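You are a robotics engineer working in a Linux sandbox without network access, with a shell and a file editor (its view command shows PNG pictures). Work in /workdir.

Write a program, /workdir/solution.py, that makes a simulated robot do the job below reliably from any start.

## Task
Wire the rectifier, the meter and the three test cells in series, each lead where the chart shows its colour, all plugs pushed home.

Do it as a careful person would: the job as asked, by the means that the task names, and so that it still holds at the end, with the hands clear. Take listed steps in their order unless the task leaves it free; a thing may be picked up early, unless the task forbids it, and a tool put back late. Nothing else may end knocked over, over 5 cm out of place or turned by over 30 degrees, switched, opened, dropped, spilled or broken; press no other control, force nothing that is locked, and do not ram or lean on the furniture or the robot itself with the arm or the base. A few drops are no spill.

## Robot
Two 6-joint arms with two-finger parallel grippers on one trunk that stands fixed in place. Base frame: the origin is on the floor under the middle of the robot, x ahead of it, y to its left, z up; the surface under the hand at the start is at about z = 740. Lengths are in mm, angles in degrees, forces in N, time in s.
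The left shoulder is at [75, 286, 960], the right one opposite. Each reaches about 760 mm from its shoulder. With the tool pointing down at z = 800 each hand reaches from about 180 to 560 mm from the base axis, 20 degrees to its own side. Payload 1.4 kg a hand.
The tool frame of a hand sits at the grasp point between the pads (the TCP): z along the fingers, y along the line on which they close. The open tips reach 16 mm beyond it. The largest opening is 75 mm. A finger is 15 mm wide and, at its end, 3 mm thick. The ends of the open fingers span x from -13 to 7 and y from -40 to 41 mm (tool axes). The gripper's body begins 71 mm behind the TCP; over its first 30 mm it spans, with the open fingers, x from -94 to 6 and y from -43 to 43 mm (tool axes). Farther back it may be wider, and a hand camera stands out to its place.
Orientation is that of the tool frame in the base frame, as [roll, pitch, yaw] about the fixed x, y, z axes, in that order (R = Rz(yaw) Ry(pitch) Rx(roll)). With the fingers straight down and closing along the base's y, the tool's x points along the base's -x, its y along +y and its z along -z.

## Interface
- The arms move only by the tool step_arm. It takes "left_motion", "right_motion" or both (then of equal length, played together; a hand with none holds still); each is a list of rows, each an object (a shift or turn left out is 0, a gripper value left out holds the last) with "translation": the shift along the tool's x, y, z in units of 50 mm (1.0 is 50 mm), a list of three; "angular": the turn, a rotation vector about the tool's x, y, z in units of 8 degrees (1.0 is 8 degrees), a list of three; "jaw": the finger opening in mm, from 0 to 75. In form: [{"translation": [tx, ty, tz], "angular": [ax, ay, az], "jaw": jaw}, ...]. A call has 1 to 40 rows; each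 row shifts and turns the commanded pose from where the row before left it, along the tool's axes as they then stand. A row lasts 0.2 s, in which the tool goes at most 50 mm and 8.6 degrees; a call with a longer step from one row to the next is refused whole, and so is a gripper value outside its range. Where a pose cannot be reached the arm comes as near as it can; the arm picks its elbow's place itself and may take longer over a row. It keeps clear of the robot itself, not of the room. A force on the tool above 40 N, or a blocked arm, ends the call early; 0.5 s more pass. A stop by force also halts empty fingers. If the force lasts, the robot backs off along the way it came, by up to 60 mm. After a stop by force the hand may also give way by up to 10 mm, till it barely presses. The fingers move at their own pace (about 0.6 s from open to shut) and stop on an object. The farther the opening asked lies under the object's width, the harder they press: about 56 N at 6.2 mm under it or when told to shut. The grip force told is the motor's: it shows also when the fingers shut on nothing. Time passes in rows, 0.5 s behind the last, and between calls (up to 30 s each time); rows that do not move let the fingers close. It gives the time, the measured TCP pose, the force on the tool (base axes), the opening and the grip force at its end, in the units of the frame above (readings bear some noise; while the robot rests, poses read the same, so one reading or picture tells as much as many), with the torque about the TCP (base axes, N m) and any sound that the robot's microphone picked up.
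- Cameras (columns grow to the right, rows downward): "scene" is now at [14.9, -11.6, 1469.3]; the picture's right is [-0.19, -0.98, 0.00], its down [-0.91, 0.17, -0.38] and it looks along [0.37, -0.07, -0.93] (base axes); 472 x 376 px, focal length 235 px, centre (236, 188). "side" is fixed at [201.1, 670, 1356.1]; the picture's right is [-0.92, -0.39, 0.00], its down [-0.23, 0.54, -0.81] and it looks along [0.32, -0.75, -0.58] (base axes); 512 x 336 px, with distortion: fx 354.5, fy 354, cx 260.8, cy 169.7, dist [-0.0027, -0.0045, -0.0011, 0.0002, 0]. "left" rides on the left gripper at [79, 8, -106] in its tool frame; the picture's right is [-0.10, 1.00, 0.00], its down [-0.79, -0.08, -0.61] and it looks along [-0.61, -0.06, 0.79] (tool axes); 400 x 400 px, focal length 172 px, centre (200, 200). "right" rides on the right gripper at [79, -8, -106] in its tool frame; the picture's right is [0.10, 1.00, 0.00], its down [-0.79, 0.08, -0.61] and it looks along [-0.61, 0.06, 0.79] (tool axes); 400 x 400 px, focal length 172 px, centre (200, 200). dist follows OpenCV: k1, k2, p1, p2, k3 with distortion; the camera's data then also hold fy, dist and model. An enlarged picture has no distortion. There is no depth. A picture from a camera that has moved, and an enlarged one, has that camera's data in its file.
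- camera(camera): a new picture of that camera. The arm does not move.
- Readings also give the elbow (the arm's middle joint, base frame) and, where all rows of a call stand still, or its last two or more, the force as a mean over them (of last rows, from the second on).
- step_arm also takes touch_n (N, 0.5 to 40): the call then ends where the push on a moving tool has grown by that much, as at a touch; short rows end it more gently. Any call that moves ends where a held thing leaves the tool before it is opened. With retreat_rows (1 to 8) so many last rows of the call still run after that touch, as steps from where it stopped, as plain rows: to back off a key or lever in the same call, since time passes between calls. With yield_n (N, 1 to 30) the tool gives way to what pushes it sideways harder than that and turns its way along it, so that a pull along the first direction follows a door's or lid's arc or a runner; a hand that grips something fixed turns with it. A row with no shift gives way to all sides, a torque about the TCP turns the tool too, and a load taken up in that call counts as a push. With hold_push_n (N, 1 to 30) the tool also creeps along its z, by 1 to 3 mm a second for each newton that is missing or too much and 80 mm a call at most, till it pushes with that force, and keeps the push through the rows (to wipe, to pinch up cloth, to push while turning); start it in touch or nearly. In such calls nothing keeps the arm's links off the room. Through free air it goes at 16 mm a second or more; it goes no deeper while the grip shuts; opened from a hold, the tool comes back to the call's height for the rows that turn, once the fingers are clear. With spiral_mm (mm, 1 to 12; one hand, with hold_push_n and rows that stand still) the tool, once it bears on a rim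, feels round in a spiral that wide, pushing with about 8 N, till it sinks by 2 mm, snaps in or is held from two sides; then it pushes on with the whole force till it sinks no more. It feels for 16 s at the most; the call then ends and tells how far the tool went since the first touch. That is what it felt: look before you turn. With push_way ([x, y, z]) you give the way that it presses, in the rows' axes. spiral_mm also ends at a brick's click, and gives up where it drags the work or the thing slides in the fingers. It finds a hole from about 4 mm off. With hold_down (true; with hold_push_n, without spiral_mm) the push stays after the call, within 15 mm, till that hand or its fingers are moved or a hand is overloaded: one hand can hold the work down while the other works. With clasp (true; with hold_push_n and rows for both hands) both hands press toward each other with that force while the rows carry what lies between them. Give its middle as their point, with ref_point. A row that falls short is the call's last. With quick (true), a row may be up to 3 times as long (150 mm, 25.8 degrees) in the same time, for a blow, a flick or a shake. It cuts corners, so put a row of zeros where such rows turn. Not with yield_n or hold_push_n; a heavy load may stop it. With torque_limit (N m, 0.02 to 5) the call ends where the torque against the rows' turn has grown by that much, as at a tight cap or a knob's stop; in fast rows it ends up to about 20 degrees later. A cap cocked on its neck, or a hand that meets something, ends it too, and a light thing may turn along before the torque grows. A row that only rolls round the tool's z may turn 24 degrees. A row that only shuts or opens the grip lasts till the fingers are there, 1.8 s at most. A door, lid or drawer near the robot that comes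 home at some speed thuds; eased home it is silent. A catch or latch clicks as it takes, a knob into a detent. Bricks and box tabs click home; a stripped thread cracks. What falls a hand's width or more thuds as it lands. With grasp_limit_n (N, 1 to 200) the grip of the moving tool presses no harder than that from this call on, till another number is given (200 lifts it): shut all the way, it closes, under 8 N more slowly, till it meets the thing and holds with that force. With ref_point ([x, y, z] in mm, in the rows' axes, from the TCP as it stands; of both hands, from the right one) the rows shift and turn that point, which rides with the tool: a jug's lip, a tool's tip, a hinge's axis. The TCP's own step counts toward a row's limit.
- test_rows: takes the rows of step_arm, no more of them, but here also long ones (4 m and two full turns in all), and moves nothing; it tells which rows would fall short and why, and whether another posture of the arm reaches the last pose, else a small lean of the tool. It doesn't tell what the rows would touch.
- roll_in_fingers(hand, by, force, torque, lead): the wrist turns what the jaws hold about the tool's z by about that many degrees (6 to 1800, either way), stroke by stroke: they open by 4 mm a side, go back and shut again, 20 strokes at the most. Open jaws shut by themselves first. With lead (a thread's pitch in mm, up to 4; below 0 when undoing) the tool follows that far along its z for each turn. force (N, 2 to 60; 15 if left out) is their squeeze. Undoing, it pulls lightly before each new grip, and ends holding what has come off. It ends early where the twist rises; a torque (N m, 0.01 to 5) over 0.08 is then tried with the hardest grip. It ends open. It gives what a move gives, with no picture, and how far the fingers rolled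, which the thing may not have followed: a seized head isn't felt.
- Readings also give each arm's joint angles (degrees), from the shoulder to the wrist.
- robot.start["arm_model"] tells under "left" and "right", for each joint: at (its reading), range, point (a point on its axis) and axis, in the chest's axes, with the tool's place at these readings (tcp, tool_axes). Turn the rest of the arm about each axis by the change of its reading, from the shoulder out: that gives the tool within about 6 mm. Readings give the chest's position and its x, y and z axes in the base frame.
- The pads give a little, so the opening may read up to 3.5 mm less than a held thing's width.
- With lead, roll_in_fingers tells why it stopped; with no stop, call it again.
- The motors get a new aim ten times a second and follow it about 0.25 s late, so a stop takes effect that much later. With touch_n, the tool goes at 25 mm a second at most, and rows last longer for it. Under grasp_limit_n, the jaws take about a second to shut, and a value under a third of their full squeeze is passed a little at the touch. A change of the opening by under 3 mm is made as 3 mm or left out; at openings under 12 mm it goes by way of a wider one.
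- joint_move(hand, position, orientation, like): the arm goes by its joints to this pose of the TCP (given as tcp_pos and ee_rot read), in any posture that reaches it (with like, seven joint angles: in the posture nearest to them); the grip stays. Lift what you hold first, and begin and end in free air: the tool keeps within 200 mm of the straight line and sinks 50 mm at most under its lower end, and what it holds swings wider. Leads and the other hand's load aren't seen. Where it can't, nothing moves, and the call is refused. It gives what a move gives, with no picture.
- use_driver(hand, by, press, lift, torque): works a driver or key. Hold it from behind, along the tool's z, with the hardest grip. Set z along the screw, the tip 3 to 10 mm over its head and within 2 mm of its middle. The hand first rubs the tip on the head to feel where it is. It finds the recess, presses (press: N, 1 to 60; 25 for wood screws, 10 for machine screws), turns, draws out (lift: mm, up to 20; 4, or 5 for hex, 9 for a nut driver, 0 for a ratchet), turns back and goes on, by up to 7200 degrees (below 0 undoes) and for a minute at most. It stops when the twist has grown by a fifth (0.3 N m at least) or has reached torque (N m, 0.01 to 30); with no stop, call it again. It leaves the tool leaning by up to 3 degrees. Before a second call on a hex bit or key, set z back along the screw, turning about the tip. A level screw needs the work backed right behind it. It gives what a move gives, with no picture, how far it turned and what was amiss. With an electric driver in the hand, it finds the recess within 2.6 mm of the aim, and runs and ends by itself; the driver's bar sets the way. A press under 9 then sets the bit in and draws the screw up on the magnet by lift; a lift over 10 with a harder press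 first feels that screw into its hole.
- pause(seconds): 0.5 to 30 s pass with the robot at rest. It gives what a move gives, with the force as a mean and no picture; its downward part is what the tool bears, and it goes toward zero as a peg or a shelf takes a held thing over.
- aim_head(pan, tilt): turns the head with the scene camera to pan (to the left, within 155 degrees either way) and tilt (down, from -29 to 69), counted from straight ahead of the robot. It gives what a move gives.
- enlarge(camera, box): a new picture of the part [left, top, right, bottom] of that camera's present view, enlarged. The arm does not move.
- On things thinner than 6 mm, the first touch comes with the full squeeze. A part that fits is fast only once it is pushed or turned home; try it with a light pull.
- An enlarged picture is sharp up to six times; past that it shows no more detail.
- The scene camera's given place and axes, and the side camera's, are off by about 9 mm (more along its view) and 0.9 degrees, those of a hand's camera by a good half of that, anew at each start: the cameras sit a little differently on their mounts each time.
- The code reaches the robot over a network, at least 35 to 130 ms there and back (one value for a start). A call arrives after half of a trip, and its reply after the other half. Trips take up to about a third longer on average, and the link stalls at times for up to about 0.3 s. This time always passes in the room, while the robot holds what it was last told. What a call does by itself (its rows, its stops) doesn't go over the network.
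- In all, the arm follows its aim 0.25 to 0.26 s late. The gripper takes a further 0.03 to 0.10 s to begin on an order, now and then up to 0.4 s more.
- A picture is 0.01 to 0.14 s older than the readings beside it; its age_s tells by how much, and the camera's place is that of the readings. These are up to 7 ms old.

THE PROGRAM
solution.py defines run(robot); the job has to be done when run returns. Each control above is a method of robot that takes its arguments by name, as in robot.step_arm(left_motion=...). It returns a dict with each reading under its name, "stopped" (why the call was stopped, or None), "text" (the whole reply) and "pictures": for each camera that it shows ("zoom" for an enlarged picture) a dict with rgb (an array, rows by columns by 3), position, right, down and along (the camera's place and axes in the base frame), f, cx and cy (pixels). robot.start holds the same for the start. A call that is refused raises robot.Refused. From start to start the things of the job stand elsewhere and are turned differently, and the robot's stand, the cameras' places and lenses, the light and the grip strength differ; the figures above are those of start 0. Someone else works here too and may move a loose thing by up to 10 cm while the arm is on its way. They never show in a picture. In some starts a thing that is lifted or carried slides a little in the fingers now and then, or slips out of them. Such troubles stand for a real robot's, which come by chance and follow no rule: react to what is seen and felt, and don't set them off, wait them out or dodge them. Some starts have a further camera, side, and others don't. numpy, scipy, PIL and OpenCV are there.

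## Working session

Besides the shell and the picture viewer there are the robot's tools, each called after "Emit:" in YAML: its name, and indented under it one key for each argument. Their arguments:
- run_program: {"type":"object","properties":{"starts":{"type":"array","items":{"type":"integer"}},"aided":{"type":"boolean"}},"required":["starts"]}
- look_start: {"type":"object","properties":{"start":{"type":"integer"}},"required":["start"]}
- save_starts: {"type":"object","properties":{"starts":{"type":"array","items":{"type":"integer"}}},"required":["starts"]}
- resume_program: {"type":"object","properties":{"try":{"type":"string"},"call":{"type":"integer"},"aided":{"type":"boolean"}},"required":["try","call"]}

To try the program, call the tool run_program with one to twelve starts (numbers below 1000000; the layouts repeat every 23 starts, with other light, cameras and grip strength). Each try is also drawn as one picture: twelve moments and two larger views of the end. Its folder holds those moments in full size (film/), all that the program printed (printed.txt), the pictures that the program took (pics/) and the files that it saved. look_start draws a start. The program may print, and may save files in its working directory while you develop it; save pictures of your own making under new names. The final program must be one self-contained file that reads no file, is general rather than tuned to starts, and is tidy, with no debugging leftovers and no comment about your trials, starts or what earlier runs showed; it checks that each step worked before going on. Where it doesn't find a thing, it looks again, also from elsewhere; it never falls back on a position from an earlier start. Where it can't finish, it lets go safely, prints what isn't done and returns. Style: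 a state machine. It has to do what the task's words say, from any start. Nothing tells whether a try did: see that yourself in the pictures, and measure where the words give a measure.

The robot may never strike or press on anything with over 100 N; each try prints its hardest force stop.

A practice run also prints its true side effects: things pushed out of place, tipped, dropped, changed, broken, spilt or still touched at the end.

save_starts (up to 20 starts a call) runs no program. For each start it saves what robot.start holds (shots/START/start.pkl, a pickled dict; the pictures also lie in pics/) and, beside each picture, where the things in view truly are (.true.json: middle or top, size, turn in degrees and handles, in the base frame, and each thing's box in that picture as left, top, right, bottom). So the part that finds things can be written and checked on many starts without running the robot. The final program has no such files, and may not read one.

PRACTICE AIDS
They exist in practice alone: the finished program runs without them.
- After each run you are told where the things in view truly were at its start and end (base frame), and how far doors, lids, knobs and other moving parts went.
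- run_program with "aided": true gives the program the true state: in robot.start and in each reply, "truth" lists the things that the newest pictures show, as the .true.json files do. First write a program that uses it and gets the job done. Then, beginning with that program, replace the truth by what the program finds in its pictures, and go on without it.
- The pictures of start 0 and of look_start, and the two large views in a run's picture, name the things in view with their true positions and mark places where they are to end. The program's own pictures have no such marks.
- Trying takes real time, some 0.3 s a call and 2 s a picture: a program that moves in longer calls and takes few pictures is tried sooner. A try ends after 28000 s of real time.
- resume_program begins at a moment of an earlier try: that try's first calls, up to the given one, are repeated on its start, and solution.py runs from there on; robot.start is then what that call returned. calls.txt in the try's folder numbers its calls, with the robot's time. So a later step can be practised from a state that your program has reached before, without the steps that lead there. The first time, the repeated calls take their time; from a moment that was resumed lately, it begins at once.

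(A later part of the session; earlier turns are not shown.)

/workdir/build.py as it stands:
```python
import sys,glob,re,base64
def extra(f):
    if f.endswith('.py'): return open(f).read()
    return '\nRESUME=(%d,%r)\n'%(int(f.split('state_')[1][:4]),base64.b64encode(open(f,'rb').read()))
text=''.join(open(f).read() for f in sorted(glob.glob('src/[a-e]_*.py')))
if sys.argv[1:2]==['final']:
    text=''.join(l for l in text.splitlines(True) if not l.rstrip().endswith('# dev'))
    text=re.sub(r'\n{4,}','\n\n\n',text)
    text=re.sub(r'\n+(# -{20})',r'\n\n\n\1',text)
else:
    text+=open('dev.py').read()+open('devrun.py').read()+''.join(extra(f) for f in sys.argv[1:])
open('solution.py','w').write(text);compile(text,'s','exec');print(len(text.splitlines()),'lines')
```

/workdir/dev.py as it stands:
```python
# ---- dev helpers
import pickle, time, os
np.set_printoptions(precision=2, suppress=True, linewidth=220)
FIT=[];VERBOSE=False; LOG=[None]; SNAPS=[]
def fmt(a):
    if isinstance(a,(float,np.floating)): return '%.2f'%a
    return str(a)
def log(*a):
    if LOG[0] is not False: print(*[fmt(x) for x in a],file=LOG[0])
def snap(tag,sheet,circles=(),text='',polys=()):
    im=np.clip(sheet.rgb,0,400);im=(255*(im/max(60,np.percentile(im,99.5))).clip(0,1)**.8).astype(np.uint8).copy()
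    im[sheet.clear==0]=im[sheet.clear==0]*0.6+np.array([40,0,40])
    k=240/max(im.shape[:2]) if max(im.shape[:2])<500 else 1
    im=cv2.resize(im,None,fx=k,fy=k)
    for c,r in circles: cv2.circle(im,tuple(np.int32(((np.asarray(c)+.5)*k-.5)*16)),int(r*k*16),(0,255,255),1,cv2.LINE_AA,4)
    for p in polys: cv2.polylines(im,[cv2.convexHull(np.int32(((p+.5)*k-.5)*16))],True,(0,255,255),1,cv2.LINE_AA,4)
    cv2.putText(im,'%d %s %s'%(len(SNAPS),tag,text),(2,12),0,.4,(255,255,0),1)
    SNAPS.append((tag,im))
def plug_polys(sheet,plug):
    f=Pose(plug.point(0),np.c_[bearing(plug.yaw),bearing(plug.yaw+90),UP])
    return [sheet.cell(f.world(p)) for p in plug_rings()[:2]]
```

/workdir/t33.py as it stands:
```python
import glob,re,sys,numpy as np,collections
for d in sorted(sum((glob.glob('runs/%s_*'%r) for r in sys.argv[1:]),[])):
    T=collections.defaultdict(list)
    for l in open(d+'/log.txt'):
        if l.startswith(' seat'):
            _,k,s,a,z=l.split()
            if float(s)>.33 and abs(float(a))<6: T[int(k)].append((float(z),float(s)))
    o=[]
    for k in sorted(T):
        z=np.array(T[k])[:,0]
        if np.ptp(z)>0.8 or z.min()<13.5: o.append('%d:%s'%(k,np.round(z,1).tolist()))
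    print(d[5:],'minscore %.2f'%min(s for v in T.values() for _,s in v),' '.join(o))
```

Emit:
run_program:
  starts: [125,96,94,140,141,142,143,144,145,146,147,148]
  aided: true

```text
start 125: the program ran to its end; ended at 1059 s after 638 calls; force stops 0; side effects: none; picture: runs/038_start125/film.png
truly, at the start (base frame, mm): red lead middle [400.0, 28.0, 743.0]; red plug middle [489.0, 34.0, 746.0], turned -113.0 degrees; red plug middle [458.0, -40.0, 746.0], turned -113.0 degrees; yellow lead middle [366.0, 156.0, 743.0]; yellow plug middle [433.0, 215.0, 746.0], turned -75.0 degrees; yellow plug middle [453.0, 138.0, 746.0], turned -75.0 degrees; green lead middle [296.0, -360.0, 743.0]; green plug middle [345.0, -285.0, 746.0], turned -60.0 degrees; green plug middle [385.0, -354.0, 746.0], turned -60.0 degrees; blue lead middle [390.0, -121.0, 743.0]; blue plug middle [473.0, -88.0, 746.0], turned -95.0 degrees; blue plug middle [466.0, -168.0, 746.0], turned -95.0 degrees; black lead middle [303.0, -77.0, 742.0]; black plug middle [411.0, -448.0, 746.0], turned -96.0 degrees; black plug middle [489.0, 263.0, 746.0], turned -96.0 degrees
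truly, at the end (base frame, mm): red lead middle [452.0, 164.0, 770.0]; red plug middle [530.0, 215.0, 780.0], turned -90.0 degrees; red plug middle [530.0, 110.0, 780.0], turned -91.0 degrees; yellow lead middle [454.0, -4.0, 767.0]; yellow plug middle [530.0, 50.0, 780.0], turned -90.0 degrees; yellow plug middle [530.0, -60.0, 780.0], turned -90.0 degrees; green lead middle [451.0, -161.0, 770.0]; green plug middle [530.0, -120.0, 780.0], turned -90.0 degrees; green plug middle [530.0, -200.0, 780.0], turned -90.0 degrees; blue lead middle [452.0, -300.0, 768.0]; blue plug middle [530.0, -260.0, 780.0], turned -90.0 degrees; blue plug middle [530.0, -340.0, 780.0], turned -90.0 degrees; black lead middle [351.0, -69.0, 749.0]; black plug middle [530.0, -400.0, 780.0], turned -90.0 degrees; black plug middle [530.0, 285.0, 780.0], turned -90.0 degrees
All plugs are home, as the chart shows them.

start 96: the program ran to its end; ended at 947 s after 584 calls; force stops 0; side effects: none; picture: runs/038_start96/film.png
truly, at the start (base frame, mm): red lead middle [387.0, -90.0, 743.0]; red plug middle [459.0, -38.0, 746.0], turned -81.0 degrees; red plug middle [472.0, -117.0, 746.0], turned -81.0 degrees; yellow lead middle [381.0, 100.0, 743.0]; yellow plug middle [470.0, 104.0, 746.0], turned -114.0 degrees; yellow plug middle [438.0, 31.0, 746.0], turned -114.0 degrees; green lead middle [327.0, -380.0, 743.0]; green plug middle [416.0, -373.0, 746.0], turned -112.0 degrees; green plug middle [386.0, -447.0, 746.0], turned -112.0 degrees; blue lead middle [390.0, -278.0, 743.0]; blue plug middle [466.0, -231.0, 746.0], turned -85.0 degrees; blue plug middle [474.0, -311.0, 746.0], turned -85.0 degrees; black lead middle [249.0, -138.0, 633.0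]; black plug middle [361.0, -463.0, 746.0], turned -117.0 degrees; black plug middle [353.0, 194.0, 746.0], turned -58.0 degrees
truly, at the end (base frame, mm): red lead middle [453.0, 63.0, 768.0]; red plug middle [530.0, 115.0, 780.0], turned -91.0 degrees; red plug middle [530.0, 10.0, 780.0], turned -90.0 degrees; yellow lead middle [453.0, -106.0, 770.0]; yellow plug middle [530.0, -50.0, 780.0], turned -90.0 degrees; yellow plug middle [530.0, -160.0, 780.0], turned -90.0 degrees; green lead middle [451.0, -260.0, 769.0]; green plug middle [530.0, -220.0, 780.0], turned -90.0 degrees; green plug middle [530.0, -300.0, 780.0], turned -90.0 degrees; blue lead middle [452.0, -403.0, 767.0]; blue plug middle [530.0, -360.0, 780.0], turned -89.0 degrees; blue plug middle [530.0, -440.0, 780.0], turned -90.0 degrees; black lead middle [340.0, -148.0, 754.0]; black plug middle [530.0, -500.0, 780.0], turned -90.0 degrees; black plug middle [530.0, 185.0, 780.0], turned -90.0 degrees
All plugs are home, as the chart shows them.

start 94: the program ran to its end; ended at 878 s after 555 calls; force stops 0; side effects: none; picture: runs/038_start94/film.png
truly, at the start (base frame, mm): red lead middle [351.0, -31.0, 743.0]; red plug middle [431.0, 8.0, 746.0], turned -91.0 degrees; red plug middle [430.0, -72.0, 746.0], turned -91.0 degrees; yellow lead middle [365.0, 240.0, 743.0]; yellow plug middle [453.0, 228.0, 746.0], turned -124.0 degrees; yellow plug middle [408.0, 161.0, 746.0], turned -124.0 degrees; green lead middle [315.0, -311.0, 743.0]; green plug middle [369.0, -240.0, 746.0], turned -64.0 degrees; green plug middle [404.0, -312.0, 746.0], turned -64.0 degrees; blue lead middle [351.0, -130.0, 743.0]; blue plug middle [439.0, -114.0,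 746.0], turned -106.0 degrees; blue plug middle [416.0, -191.0, 746.0], turned -106.0 degrees; black lead middle [262.0, -24.0, 662.0]; black plug middle [391.0, -368.0, 746.0], turned -109.0 degrees; black plug middle [386.0, 323.0, 746.0], turned -69.0 degrees
truly, at the end (base frame, mm): red lead middle [453.0, 163.0, 770.0]; red plug middle [530.0, 215.0, 780.0], turned -90.0 degrees; red plug middle [530.0, 110.0, 780.0], turned -90.0 degrees; yellow lead middle [454.0, -5.0, 768.0]; yellow plug middle [530.0, 50.0, 780.0], turned -90.0 degrees; yellow plug middle [530.0, -60.0, 780.0], turned -90.0 degrees; green lead middle [452.0, -160.0, 769.0]; green plug middle [530.0, -120.0, 780.0], turned -90.0 degrees; green plug middle [530.0, -200.0, 780.0], turned -90.0 degrees; blue lead middle [452.0, -302.0, 767.0]; blue plug middle [530.0, -260.0, 780.0], turned -90.0 degrees; blue plug middle [530.0, -340.0, 780.0], turned -90.0 degrees; black lead middle [369.0, -38.0, 752.0]; black plug middle [530.0, -400.0, 780.0], turned -90.0 degrees; black plug middle [530.0, 285.0, 780.0], turned -90.0 degrees
All plugs are home, as the chart shows them.

start 140: the program ran to its end; ended at 877 s after 544 calls; force stops 0; side effects: none; picture: runs/038_start140/film.png
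truly, at the start (base frame, mm): red lead middle [351.0, -31.0, 743.0]; red plug middle [431.0, 8.0, 746.0], turned -91.0 degrees; red plug middle [430.0, -72.0, 746.0], turned -91.0 degrees; yellow lead middle [365.0, 240.0, 743.0]; yellow plug middle [453.0, 228.0, 746.0], turned -124.0 degrees; yellow plug middle [408.0, 161.0, 746.0], turned -124.0 degrees; green lead middle [315.0, -311.0, 743.0]; green plug middle [369.0, -240.0, 746.0], turned -64.0 degrees; green plug middle [404.0, -312.0, 746.0], turned -64.0 degrees; blue lead middle [351.0, -130.0, 743.0]; blue plug middle [439.0, -114.0, 746.0], turned -106.0 degrees; blue plug middle [416.0, -191.0, 746.0], turned -106.0 degrees; black lead middle [262.0, -24.0, 662.0]; black plug middle [391.0, -368.0, 746.0], turned -109.0 degrees; black plug middle [386.0, 323.0, 746.0], turned -69.0 degrees
truly, at the end (base frame, mm): red lead middle [453.0, 160.0, 767.0]; red plug middle [530.0, 215.0, 780.0], turned -89.0 degrees; red plug middle [530.0, 110.0, 780.0], turned -90.0 degrees; yellow lead middle [454.0, -5.0, 769.0]; yellow plug middle [530.0, 50.0, 780.0], turned -90.0 degrees; yellow plug middle [530.0, -60.0, 780.0], turned -90.0 degrees; green lead middle [451.0, -160.0, 769.0]; green plug middle [530.0, -120.0, 780.0], turned -90.0 degrees; green plug middle [530.0, -200.0, 780.0], turned -90.0 degrees; blue lead middle [452.0, -300.0, 767.0]; blue plug middle [530.0, -260.0, 780.0], turned -90.0 degrees; blue plug middle [530.0, -340.0, 780.0], turned -90.0 degrees; black lead middle [370.0, -45.0, 752.0]; black plug middle [530.0, -400.0, 780.0], turned -90.0 degrees; black plug middle [530.0, 285.0, 780.0], turned -90.0 degrees
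All plugs are home, as the chart shows them.

start 141: the program ran to its end; ended at 1031 s after 626 calls; force stops 0; side effects: none; picture: runs/038_start141/film.png
truly, at the start (base frame, mm): red lead middle [379.0, 87.0, 744.0]; red plug middle [467.0, 110.0, 746.0], turned -102.0 degrees; red plug middle [449.0, 31.0, 746.0], turned -102.0 degrees; yellow lead middle [392.0, 104.0, 743.0]; yellow plug middle [471.0, 146.0, 746.0], turned -89.0 degrees; yellow plug middle [473.0, 66.0, 746.0], turned -88.0 degrees; green lead middle [317.0, -331.0, 743.0]; green plug middle [385.0, -273.0, 746.0], turned -76.0 degrees; green plug middle [404.0, -351.0, 746.0], turned -76.0 degrees; blue lead middle [375.0, -173.0, 743.0]; blue plug middle [460.0, -142.0, 746.0], turned -97.0 degrees; blue plug middle [450.0, -222.0, 746.0], turned -97.0 degrees; black lead middle [243.0, -67.0, 634.0]; black plug middle [376.0, -386.0, 746.0], turned -104.0 degrees; black plug middle [324.0, 283.0, 746.0], turned -61.0 degrees
truly, at the end (base frame, mm): red lead middle [453.0, 111.0, 767.0]; red plug middle [530.0, 165.0, 780.0], turned -90.0 degrees; red plug middle [530.0, 60.0, 780.0], turned -90.0 degrees; yellow lead middle [453.0, -55.0, 770.0]; yellow plug middle [530.0, 0.0, 780.0], turned -90.0 degrees; yellow plug middle [530.0, -110.0, 780.0], turned -90.0 degrees; green lead middle [452.0, -210.0, 768.0]; green plug middle [530.0, -170.0, 780.0], turned -90.0 degrees; green plug middle [530.0, -250.0, 780.0], turned -90.0 degrees; blue lead middle [452.0, -347.0, 766.0]; blue plug middle [530.0, -310.0, 780.0], turned -90.0 degrees; blue plug middle [530.0, -390.0, 780.0], turned -91.0 degrees; black lead middle [368.0, -127.0, 752.0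]; black plug middle [530.0, -450.0, 780.0], turned -90.0 degrees; black plug middle [530.0, 235.0, 780.0], turned -90.0 degrees
All plugs are home, as the chart shows them.

start 142: the program ran to its end; ended at 1044 s after 693 calls; force stops 0; side effects: none; picture: runs/038_start142/film.png
truly, at the start (base frame, mm): red lead middle [387.0, -90.0, 743.0]; red plug middle [459.0, -38.0, 746.0], turned -81.0 degrees; red plug middle [472.0, -117.0, 746.0], turned -81.0 degrees; yellow lead middle [381.0, 100.0, 743.0]; yellow plug middle [470.0, 104.0, 746.0], turned -114.0 degrees; yellow plug middle [438.0, 31.0, 746.0], turned -114.0 degrees; green lead middle [327.0, -380.0, 743.0]; green plug middle [416.0, -373.0, 746.0], turned -112.0 degrees; green plug middle [386.0, -447.0, 746.0], turned -112.0 degrees; blue lead middle [390.0, -278.0, 743.0]; blue plug middle [466.0, -231.0, 746.0], turned -85.0 degrees; blue plug middle [474.0, -311.0, 746.0], turned -85.0 degrees; black lead middle [249.0, -138.0, 633.0]; black plug middle [361.0, -463.0, 746.0], turned -117.0 degrees; black plug middle [353.0, 194.0, 746.0], turned -58.0 degrees
truly, at the end (base frame, mm): red lead middle [451.0, 60.0, 783.0]; red plug middle [530.0, 115.0, 780.0], turned -90.0 degrees; red plug middle [530.0, 10.0, 780.0], turned -90.0 degrees; yellow lead middle [457.0, -104.0, 760.0]; yellow plug middle [530.0, -50.0, 780.0], turned -90.0 degrees; yellow plug middle [530.0, -160.0, 780.0], turned -90.0 degrees; green lead middle [451.0, -260.0, 769.0]; green plug middle [530.0, -220.0, 780.0], turned -90.0 degrees; green plug middle [530.0, -300.0, 780.0], turned -90.0 degrees; blue lead middle [452.0, -397.0, 766.0]; blue plug middle [530.0, -360.0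, 780.0], turned -90.0 degrees; blue plug middle [530.0, -440.0, 780.0], turned -91.0 degrees; black lead middle [347.0, -155.0, 754.0]; black plug middle [530.0, -500.0, 780.0], turned -89.0 degrees; black plug middle [530.0, 185.0, 780.0], turned -90.0 degrees
All plugs are home, as the chart shows them.

start 143: the program ran to its end; ended at 980 s after 615 calls; force stops 0; side effects: none; picture: runs/038_start143/film.png
truly, at the start (base frame, mm): red lead middle [339.0, -12.0, 743.0]; red plug middle [426.0, 8.0, 746.0], turned -103.0 degrees; red plug middle [408.0, -70.0, 746.0], turned -103.0 degrees; yellow lead middle [373.0, 115.0, 743.0]; yellow plug middle [453.0, 131.0, 746.0], turned -102.0 degrees; yellow plug middle [448.0, 110.0, 746.0], turned -65.0 degrees; green lead middle [382.0, -380.0, 743.0]; green plug middle [468.0, -355.0, 746.0], turned -101.0 degrees; green plug middle [453.0, -434.0, 746.0], turned -101.0 degrees; blue lead middle [340.0, -242.0, 743.0]; blue plug middle [412.0, -189.0, 746.0], turned -80.0 degrees; blue plug middle [426.0, -268.0, 746.0], turned -80.0 degrees; black lead middle [307.0, -129.0, 742.0]; black plug middle [425.0, -497.0, 746.0], turned -95.0 degrees; black plug middle [482.0, 215.0, 746.0], turned -95.0 degrees
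truly, at the end (base frame, mm): red lead middle [454.0, 110.0, 766.0]; red plug middle [530.0, 165.0, 780.0], turned -89.0 degrees; red plug middle [530.0, 60.0, 780.0], turned -90.0 degrees; yellow lead middle [453.0, -55.0, 770.0]; yellow plug middle [530.0, 0.0, 780.0], turned -90.0 degrees; yellow plug middle [530.0, -110.0, 780.0], turned -90.0 degrees; green lead middle [451.0, -210.0, 769.0]; green plug middle [530.0, -170.0, 780.0], turned -90.0 degrees; green plug middle [530.0, -250.0, 780.0], turned -90.0 degrees; blue lead middle [451.0, -350.0, 769.0]; blue plug middle [530.0, -310.0, 780.0], turned -90.0 degrees; blue plug middle [530.0, -390.0, 780.0], turned -90.0 degrees; black lead middle [353.0, -121.0, 749.0]; black plug middle [530.0, -450.0, 780.0], turned -90.0 degrees; black plug middle [530.0, 235.0, 780.0], turned -90.0 degrees
All plugs are home, as the chart shows them.

start 144: the program ran to its end; ended at 1019 s after 628 calls; force stops 0; side effects: none; picture: runs/038_start144/film.png
truly, at the start (base frame, mm): red lead middle [368.0, -84.0, 743.0]; red plug middle [451.0, -50.0, 746.0], turned -94.0 degrees; red plug middle [446.0, -130.0, 746.0], turned -94.0 degrees; yellow lead middle [399.0, 173.0, 743.0]; yellow plug middle [484.0, 202.0, 746.0], turned -98.0 degrees; yellow plug middle [473.0, 123.0, 746.0], turned -98.0 degrees; green lead middle [379.0, -342.0, 743.0]; green plug middle [451.0, -289.0, 746.0], turned -80.0 degrees; green plug middle [465.0, -368.0, 746.0], turned -80.0 degrees; blue lead middle [410.0, -205.0, 743.0]; blue plug middle [489.0, -162.0, 746.0], turned -88.0 degrees; blue plug middle [491.0, -242.0, 746.0], turned -88.0 degrees; black lead middle [254.0, -78.0, 684.0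]; black plug middle [343.0, -438.0, 746.0], turned -107.0 degrees; black plug middle [449.0, 263.0, 746.0], turned -71.0 degrees
truly, at the end (base frame, mm): red lead middle [453.0, 114.0, 768.0]; red plug middle [530.0, 165.0, 780.0], turned -90.0 degrees; red plug middle [530.0, 60.0, 780.0], turned -90.0 degrees; yellow lead middle [455.0, -54.0, 766.0]; yellow plug middle [530.0, 0.0, 780.0], turned -90.0 degrees; yellow plug middle [530.0, -110.0, 780.0], turned -90.0 degrees; green lead middle [451.0, -210.0, 770.0]; green plug middle [530.0, -170.0, 780.0], turned -90.0 degrees; green plug middle [530.0, -250.0, 780.0], turned -90.0 degrees; blue lead middle [452.0, -347.0, 766.0]; blue plug middle [530.0, -310.0, 780.0], turned -90.0 degrees; blue plug middle [530.0, -390.0, 780.0], turned -90.0 degrees; black lead middle [348.0, -104.0, 750.0]; black plug middle [530.0, -450.0, 780.0], turned -90.0 degrees; black plug middle [530.0, 235.0, 780.0], turned -90.0 degrees
All plugs are home, as the chart shows them.

start 145: the program ran to its end; ended at 874 s after 543 calls; force stops 0; side effects: none; picture: runs/038_start145/film.png
truly, at the start (base frame, mm): red lead middle [292.0, -2.0, 743.0]; red plug middle [377.0, 26.0, 746.0], turned -98.0 degrees; red plug middle [366.0, -53.0, 746.0], turned -98.0 degrees; yellow lead middle [341.0, 122.0, 743.0]; yellow plug middle [423.0, 158.0, 746.0], turned -93.0 degrees; yellow plug middle [419.0, 78.0, 746.0], turned -93.0 degrees; green lead middle [340.0, -322.0, 743.0]; green plug middle [402.0, -257.0, 746.0], turned -70.0 degrees; green plug middle [429.0, -333.0, 746.0], turned -70.0 degrees; blue lead middle [354.0, -189.0, 743.0]; blue plug middle [427.0, -138.0, 746.0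], turned -82.0 degrees; blue plug middle [439.0, -217.0, 746.0], turned -82.0 degrees; black lead middle [210.0, -15.0, 658.0]; black plug middle [324.0, -370.0, 746.0], turned -117.0 degrees; black plug middle [344.0, 320.0, 746.0], turned -71.0 degrees
truly, at the end (base frame, mm): red lead middle [404.0, 160.0, 766.0]; red plug middle [480.0, 215.0, 780.0], turned -90.0 degrees; red plug middle [480.0, 110.0, 780.0], turned -90.0 degrees; yellow lead middle [403.0, -5.0, 770.0]; yellow plug middle [480.0, 50.0, 780.0], turned -90.0 degrees; yellow plug middle [480.0, -60.0, 780.0], turned -90.0 degrees; green lead middle [401.0, -161.0, 769.0]; green plug middle [480.0, -120.0, 780.0], turned -90.0 degrees; green plug middle [480.0, -200.0, 780.0], turned -89.0 degrees; blue lead middle [402.0, -298.0, 766.0]; blue plug middle [480.0, -260.0, 780.0], turned -90.0 degrees; blue plug middle [480.0, -340.0, 780.0], turned -90.0 degrees; black lead middle [300.0, -52.0, 752.0]; black plug middle [480.0, -400.0, 780.0], turned -90.0 degrees; black plug middle [480.0, 285.0, 780.0], turned -90.0 degrees
All plugs are home, as the chart shows them.

start 146: the program ran to its end; ended at 1045 s after 627 calls; force stops 0; side effects: none; picture: runs/038_start146/film.png
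truly, at the start (base frame, mm): red lead middle [352.0, 14.0, 743.0]; red plug middle [423.0, 68.0, 746.0], turned -79.0 degrees; red plug middle [438.0, -11.0, 746.0], turned -79.0 degrees; yellow lead middle [301.0, 115.0, 743.0]; yellow plug middle [345.0, 193.0, 746.0], turned -57.0 degrees; yellow plug middle [390.0, 126.0, 746.0], turned -56.0 degrees; green lead middle [336.0, -378.0, 743.0]; green plug middle [397.0, -312.0, 746.0], turned -69.0 degrees; green plug middle [425.0, -387.0, 746.0], turned -69.0 degrees; blue lead middle [301.0, -152.0, 743.0]; blue plug middle [388.0, -134.0, 746.0], turned -105.0 degrees; blue plug middle [368.0, -211.0, 746.0], turned -105.0 degrees; black lead middle [255.0, -67.0, 742.0]; black plug middle [361.0, -438.0, 746.0], turned -96.0 degrees; black plug middle [441.0, 272.0, 746.0], turned -96.0 degrees
truly, at the end (base frame, mm): red lead middle [404.0, 160.0, 767.0]; red plug middle [480.0, 215.0, 780.0], turned -90.0 degrees; red plug middle [480.0, 110.0, 780.0], turned -90.0 degrees; yellow lead middle [403.0, -5.0, 770.0]; yellow plug middle [480.0, 50.0, 780.0], turned -90.0 degrees; yellow plug middle [480.0, -60.0, 780.0], turned -90.0 degrees; green lead middle [401.0, -161.0, 769.0]; green plug middle [480.0, -120.0, 780.0], turned -90.0 degrees; green plug middle [480.0, -200.0, 780.0], turned -90.0 degrees; blue lead middle [401.0, -300.0, 768.0]; blue plug middle [480.0, -260.0, 780.0], turned -90.0 degrees; blue plug middle [480.0, -340.0, 780.0], turned -90.0 degrees; black lead middle [300.0, -62.0, 749.0]; black plug middle [480.0, -400.0, 780.0], turned -90.0 degrees; black plug middle [480.0, 285.0, 780.0], turned -90.0 degrees
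All plugs are home, as the chart shows them.

start 147: the program ran to its end; ended at 988 s after 592 calls; force stops 0; side effects: none; picture: runs/038_start147/film.png
truly, at the start (base frame, mm): red lead middle [419.0, 21.0, 743.0]; red plug middle [500.0, 54.0, 746.0], turned -92.0 degrees; red plug middle [498.0, -26.0, 746.0], turned -92.0 degrees; yellow lead middle [396.0, 284.0, 743.0]; yellow plug middle [485.0, 295.0, 746.0], turned -110.0 degrees; yellow plug middle [458.0, 219.0, 746.0], turned -110.0 degrees; green lead middle [391.0, -215.0, 743.0]; green plug middle [474.0, -184.0, 746.0], turned -97.0 degrees; green plug middle [465.0, -264.0, 746.0], turned -97.0 degrees; blue lead middle [314.0, -72.0, 743.0]; blue plug middle [379.0, -15.0, 746.0], turned -79.0 degrees; blue plug middle [404.0, -90.0, 746.0], turned -76.0 degrees; black lead middle [278.0, -7.0, 714.0]; black plug middle [478.0, -337.0, 746.0], turned -85.0 degrees; black plug middle [378.0, 367.0, 746.0], turned -72.0 degrees
truly, at the end (base frame, mm): red lead middle [454.0, 215.0, 765.0]; red plug middle [530.0, 265.0, 780.0], turned -90.0 degrees; red plug middle [530.0, 160.0, 780.0], turned -90.0 degrees; yellow lead middle [454.0, 45.0, 768.0]; yellow plug middle [530.0, 100.0, 780.0], turned -90.0 degrees; yellow plug middle [530.0, -10.0, 780.0], turned -90.0 degrees; green lead middle [452.0, -110.0, 768.0]; green plug middle [530.0, -70.0, 780.0], turned -90.0 degrees; green plug middle [530.0, -150.0, 780.0], turned -90.0 degrees; blue lead middle [451.0, -250.0, 768.0]; blue plug middle [530.0, -210.0, 780.0], turned -90.0 degrees; blue plug middle [530.0, -290.0, 780.0], turned -90.0 degrees; black lead middle [351.0, -2.0, 750.0]; black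 plug middle [530.0, -350.0, 780.0], turned -90.0 degrees; black plug middle [530.0, 335.0, 780.0], turned -90.0 degrees
All plugs are home, as the chart shows them.

start 148: the program ran to its end; ended at 1023 s after 669 calls; force stops 0; side effects: none; picture: runs/038_start148/film.png
truly, at the start (base frame, mm): red lead middle [400.0, 28.0, 743.0]; red plug middle [489.0, 34.0, 746.0], turned -113.0 degrees; red plug middle [458.0, -40.0, 746.0], turned -113.0 degrees; yellow lead middle [366.0, 156.0, 743.0]; yellow plug middle [433.0, 215.0, 746.0], turned -75.0 degrees; yellow plug middle [453.0, 138.0, 746.0], turned -75.0 degrees; green lead middle [296.0, -360.0, 743.0]; green plug middle [345.0, -285.0, 746.0], turned -60.0 degrees; green plug middle [385.0, -354.0, 746.0], turned -60.0 degrees; blue lead middle [390.0, -121.0, 743.0]; blue plug middle [473.0, -88.0, 746.0], turned -95.0 degrees; blue plug middle [466.0, -168.0, 746.0], turned -95.0 degrees; black lead middle [303.0, -77.0, 742.0]; black plug middle [411.0, -448.0, 746.0], turned -96.0 degrees; black plug middle [489.0, 263.0, 746.0], turned -96.0 degrees
truly, at the end (base frame, mm): red lead middle [454.0, 160.0, 766.0]; red plug middle [530.0, 215.0, 780.0], turned -90.0 degrees; red plug middle [530.0, 110.0, 780.0], turned -90.0 degrees; yellow lead middle [454.0, -5.0, 769.0]; yellow plug middle [530.0, 50.0, 780.0], turned -90.0 degrees; yellow plug middle [530.0, -60.0, 780.0], turned -90.0 degrees; green lead middle [451.0, -160.0, 769.0]; green plug middle [530.0, -120.0, 780.0], turned -90.0 degrees; green plug middle [530.0, -200.0, 780.0], turned -90.0 degrees; blue lead middle [451.0, -300.0, 768.0]; blue plug middle [530.0, -260.0, 780.0], turned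 -90.0 degrees; blue plug middle [530.0, -340.0, 780.0], turned -90.0 degrees; black lead middle [368.0, -51.0, 752.0]; black plug middle [529.0, -400.0, 780.0], turned -90.0 degrees; black plug middle [530.0, 285.0, 780.0], turned -90.0 degrees
All plugs are home, as the chart shows them.
```

```bash
cd /workdir; for d in runs/038_*; do echo "== $d"; grep -E "^(TROUBLE|chart|camera)" $d/log.txt | cut -c1-170; grep "^ fit_grip" $d/log.txt | sed -E 's/.*score ([0-9.]+).*/\1/' | sort -n | head -3 | tr '\n' ' '; echo; done; python3 t33.py 038 2>&1 | tail -15
```

```text
== runs/038_start125
camera [ 5.8 -0.8 -4.2] 0.81
camera [ 6.9 -6.   1.3] 0.65
chart 0.86 [0.99 1.   1.   1.   1.   1.   1.   1.   1.   1.  ] 0.01 [4 0 0 1 1 2 2 3 3 4]
0.67 0.69 0.69 
== runs/038_start140
camera [ 1.7 -2.3 -4.7] 0.81
camera [ 3.2 -0.3 -0.2] 0.71
chart 0.79 [1. 1. 1. 1. 1. 1. 1. 1. 1. 1.] 0.00 [4 0 0 1 1 2 2 3 3 4]
0.76 0.76 0.77 
== runs/038_start141
camera [-5.2 -5.7 -0.3] 0.77
camera [-2.3 -5.7  2.5] 0.63
chart 0.88 [1. 1. 1. 1. 1. 1. 1. 1. 1. 1.] 0.00 [4 0 0 1 1 2 2 3 3 4]
0.70 0.72 0.72 
== runs/038_start142
camera [ 0.5 -2.3  2.3] 0.75
camera [ 6.8 -4.8 -3.3] 0.73
chart 0.88 [1. 1. 1. 1. 1. 1. 1. 1. 1. 1.] 0.00 [4 0 0 1 1 2 2 3 3 4]
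0.71 0.73 0.73 
== runs/038_start143
camera [-5.5 -1.2  7.3] 0.64
camera [-2.3  0.3  4.6] 0.58
chart 0.83 [0.88 1.   1.   1.   1.   1.   1.   1.   1.   0.78] 0.22 [4 0 0 1 1 2 2 3 3 4]
0.69 0.70 0.74 
== runs/038_start144
camera [-4.8 -7.7 -1.9] 0.75
camera [-8.9  0.9  9. ] 0.65
chart 0.80 [1. 1. 1. 1. 1. 1. 1. 1. 1. 1.] 0.00 [4 0 0 1 1 2 2 3 3 4]
0.69 0.70 0.75 
== runs/038_start145
camera [0.2 4.5 0.1] 0.66
camera [-4.   1.5  2.3] 0.61
chart 0.81 [1. 1. 1. 1. 1. 1. 1. 1. 1. 1.] 0.00 [4 0 0 1 1 2 2 3 3 4]
0.75 0.77 0.77 
== runs/038_start146
camera [-2.5 -2.8  1.3] 0.69
camera [-6.   0.5 10.8] 0.62
chart 0.78 [1. 1. 1. 1. 1. 1. 1. 1. 1. 1.] 0.00 [4 0 0 1 1 2 2 3 3 4]
0.75 0.76 0.76 
== runs/038_start147
camera [ 4.   0.  -6.6] 0.69
camera [ 9.3 -7.7  0.1] 0.67
chart 0.83 [1. 1. 1. 1. 1. 1. 1. 1. 1. 1.] 0.00 [4 0 0 1 1 2 2 3 3 4]
0.57 0.67 0.68 
== runs/038_start148
camera [ 7.4  0.9 -6.3] 0.74
camera [-5.8 -0.8  8.5] 0.68
chart 0.83 [1. 1. 1. 1. 1. 1. 1. 1. 1. 1.] 0.00 [4 0 0 1 1 2 2 3 3 4]
TROUBLE LINE_UP the green plug sits badly in the fingers
0.52 0.64 0.72 
== runs/038_start94
camera [-7.3  0.3 -1.3] 0.81
camera [ 0.9  0.5 -0.1] 0.75
chart 0.79 [1. 1. 1. 1. 1. 1. 1. 1. 1. 1.] 0.00 [4 0 0 1 1 2 2 3 3 4]
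0.75 0.78 0.78 
== runs/038_start96
camera [ 1.1 -2.9  0.1] 0.82
camera [ 5.7 -8.  -2.6] 0.73
chart 0.87 [1. 1. 1. 1. 1. 1. 1. 1. 1. 1.] 0.00 [4 0 0 1 1 2 2 3 3 4]
0.63 0.70 0.70 
038_start125 minscore 0.70 
038_start140 minscore 0.78 
038_start141 minscore 0.73 
038_start142 minscore 0.77 
038_start143 minscore 0.75 
038_start144 minscore 0.79 
038_start145 minscore 0.81 
038_start146 minscore 0.79 
038_start147 minscore 0.77 
038_start148 minscore 0.79 
038_start94 minscore 0.68 
038_start96 minscore 0.77 
```

View /workdir/runs/038_start142/film.png

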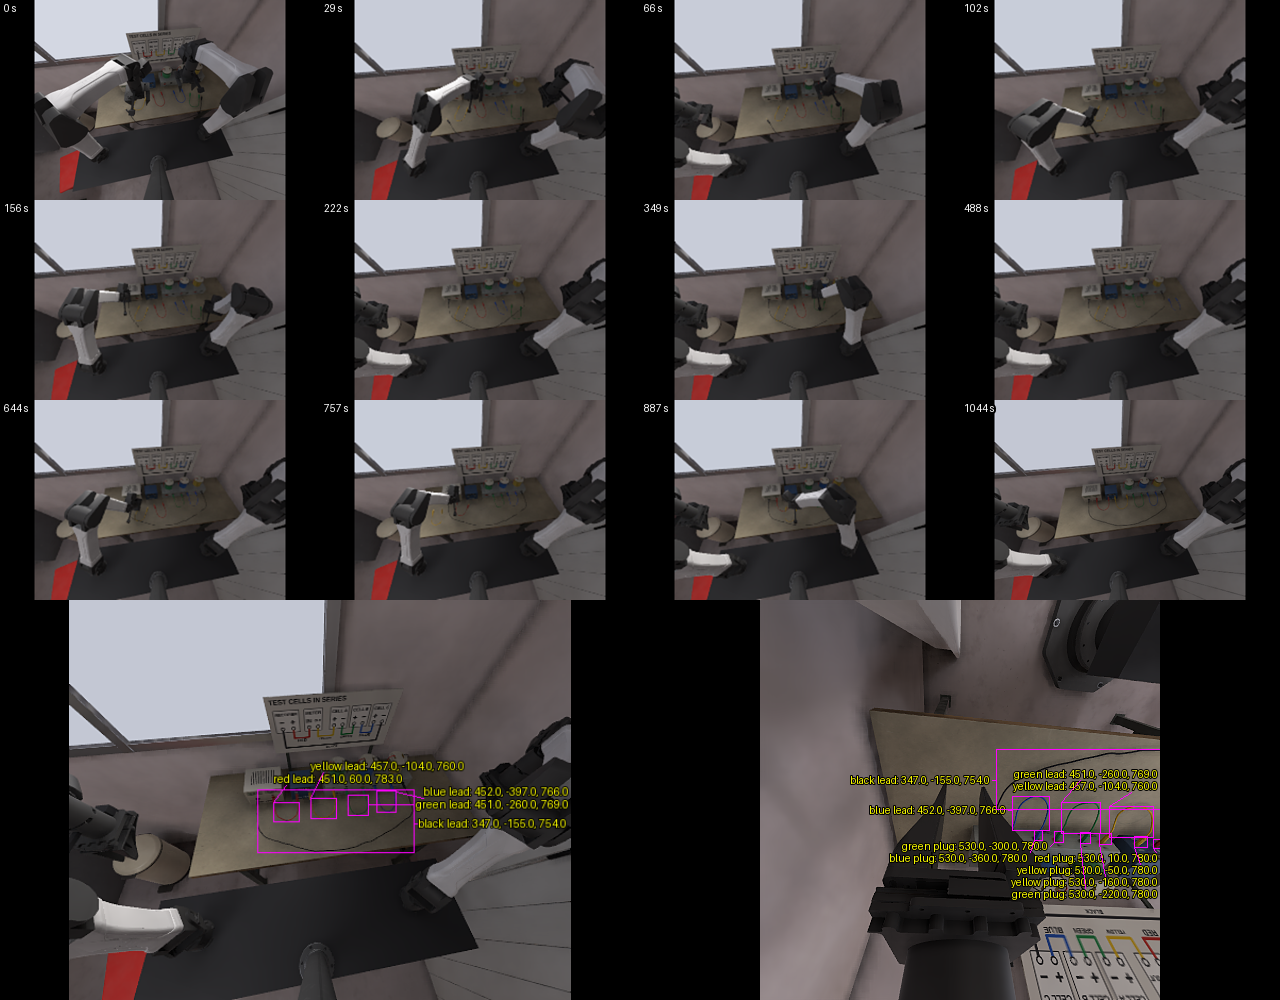

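```bash
cd /workdir; python3 build.py final; python3 lint.py; awk 'length>120' solution.py | wc -l; grep -nE "dev|log\(|snap\(|DUMP|VERBOSE|open\(|truth" solution.py | head; cp solution.py final_b.py; md5sum solution.py
```

```text
1603 lines
once: ['__matmul__', 'draw_out', 'feel_in', 'finish', 'lay_down', 'let_go', 'line_up', 'pick', 'plan', 'prepare', 'push_home', 'read_chart', 'recover', 'regrip', 'survey', 'take_up']
undefined: []
attrs never read set()
0
269:    red, green, blue = np.moveaxis(np.log(rgb + 8), -1, 0)
288:    light = np.log(rgb + 8)
399:    light = blurred(np.log(sheet.rgb.max(axis=2) + 8), 0.7)
497:            light = blurred(np.log(view.rgb.max(axis=2) + 8), 1.0)
522:    paint, light = np.tanh(2 * tint(rgb, grip.colour)), np.log(rgb.max(axis=2) + 8)
551:    light = blurred(np.log(sheet.rgb.max(axis=2) + 8), 0.25 / sheet.step)
918:        """How far the hand keeps from the devices and the seated plugs, coming down to a pose."""
f40605675029531930d9f2f86ccc2577  solution.py
```

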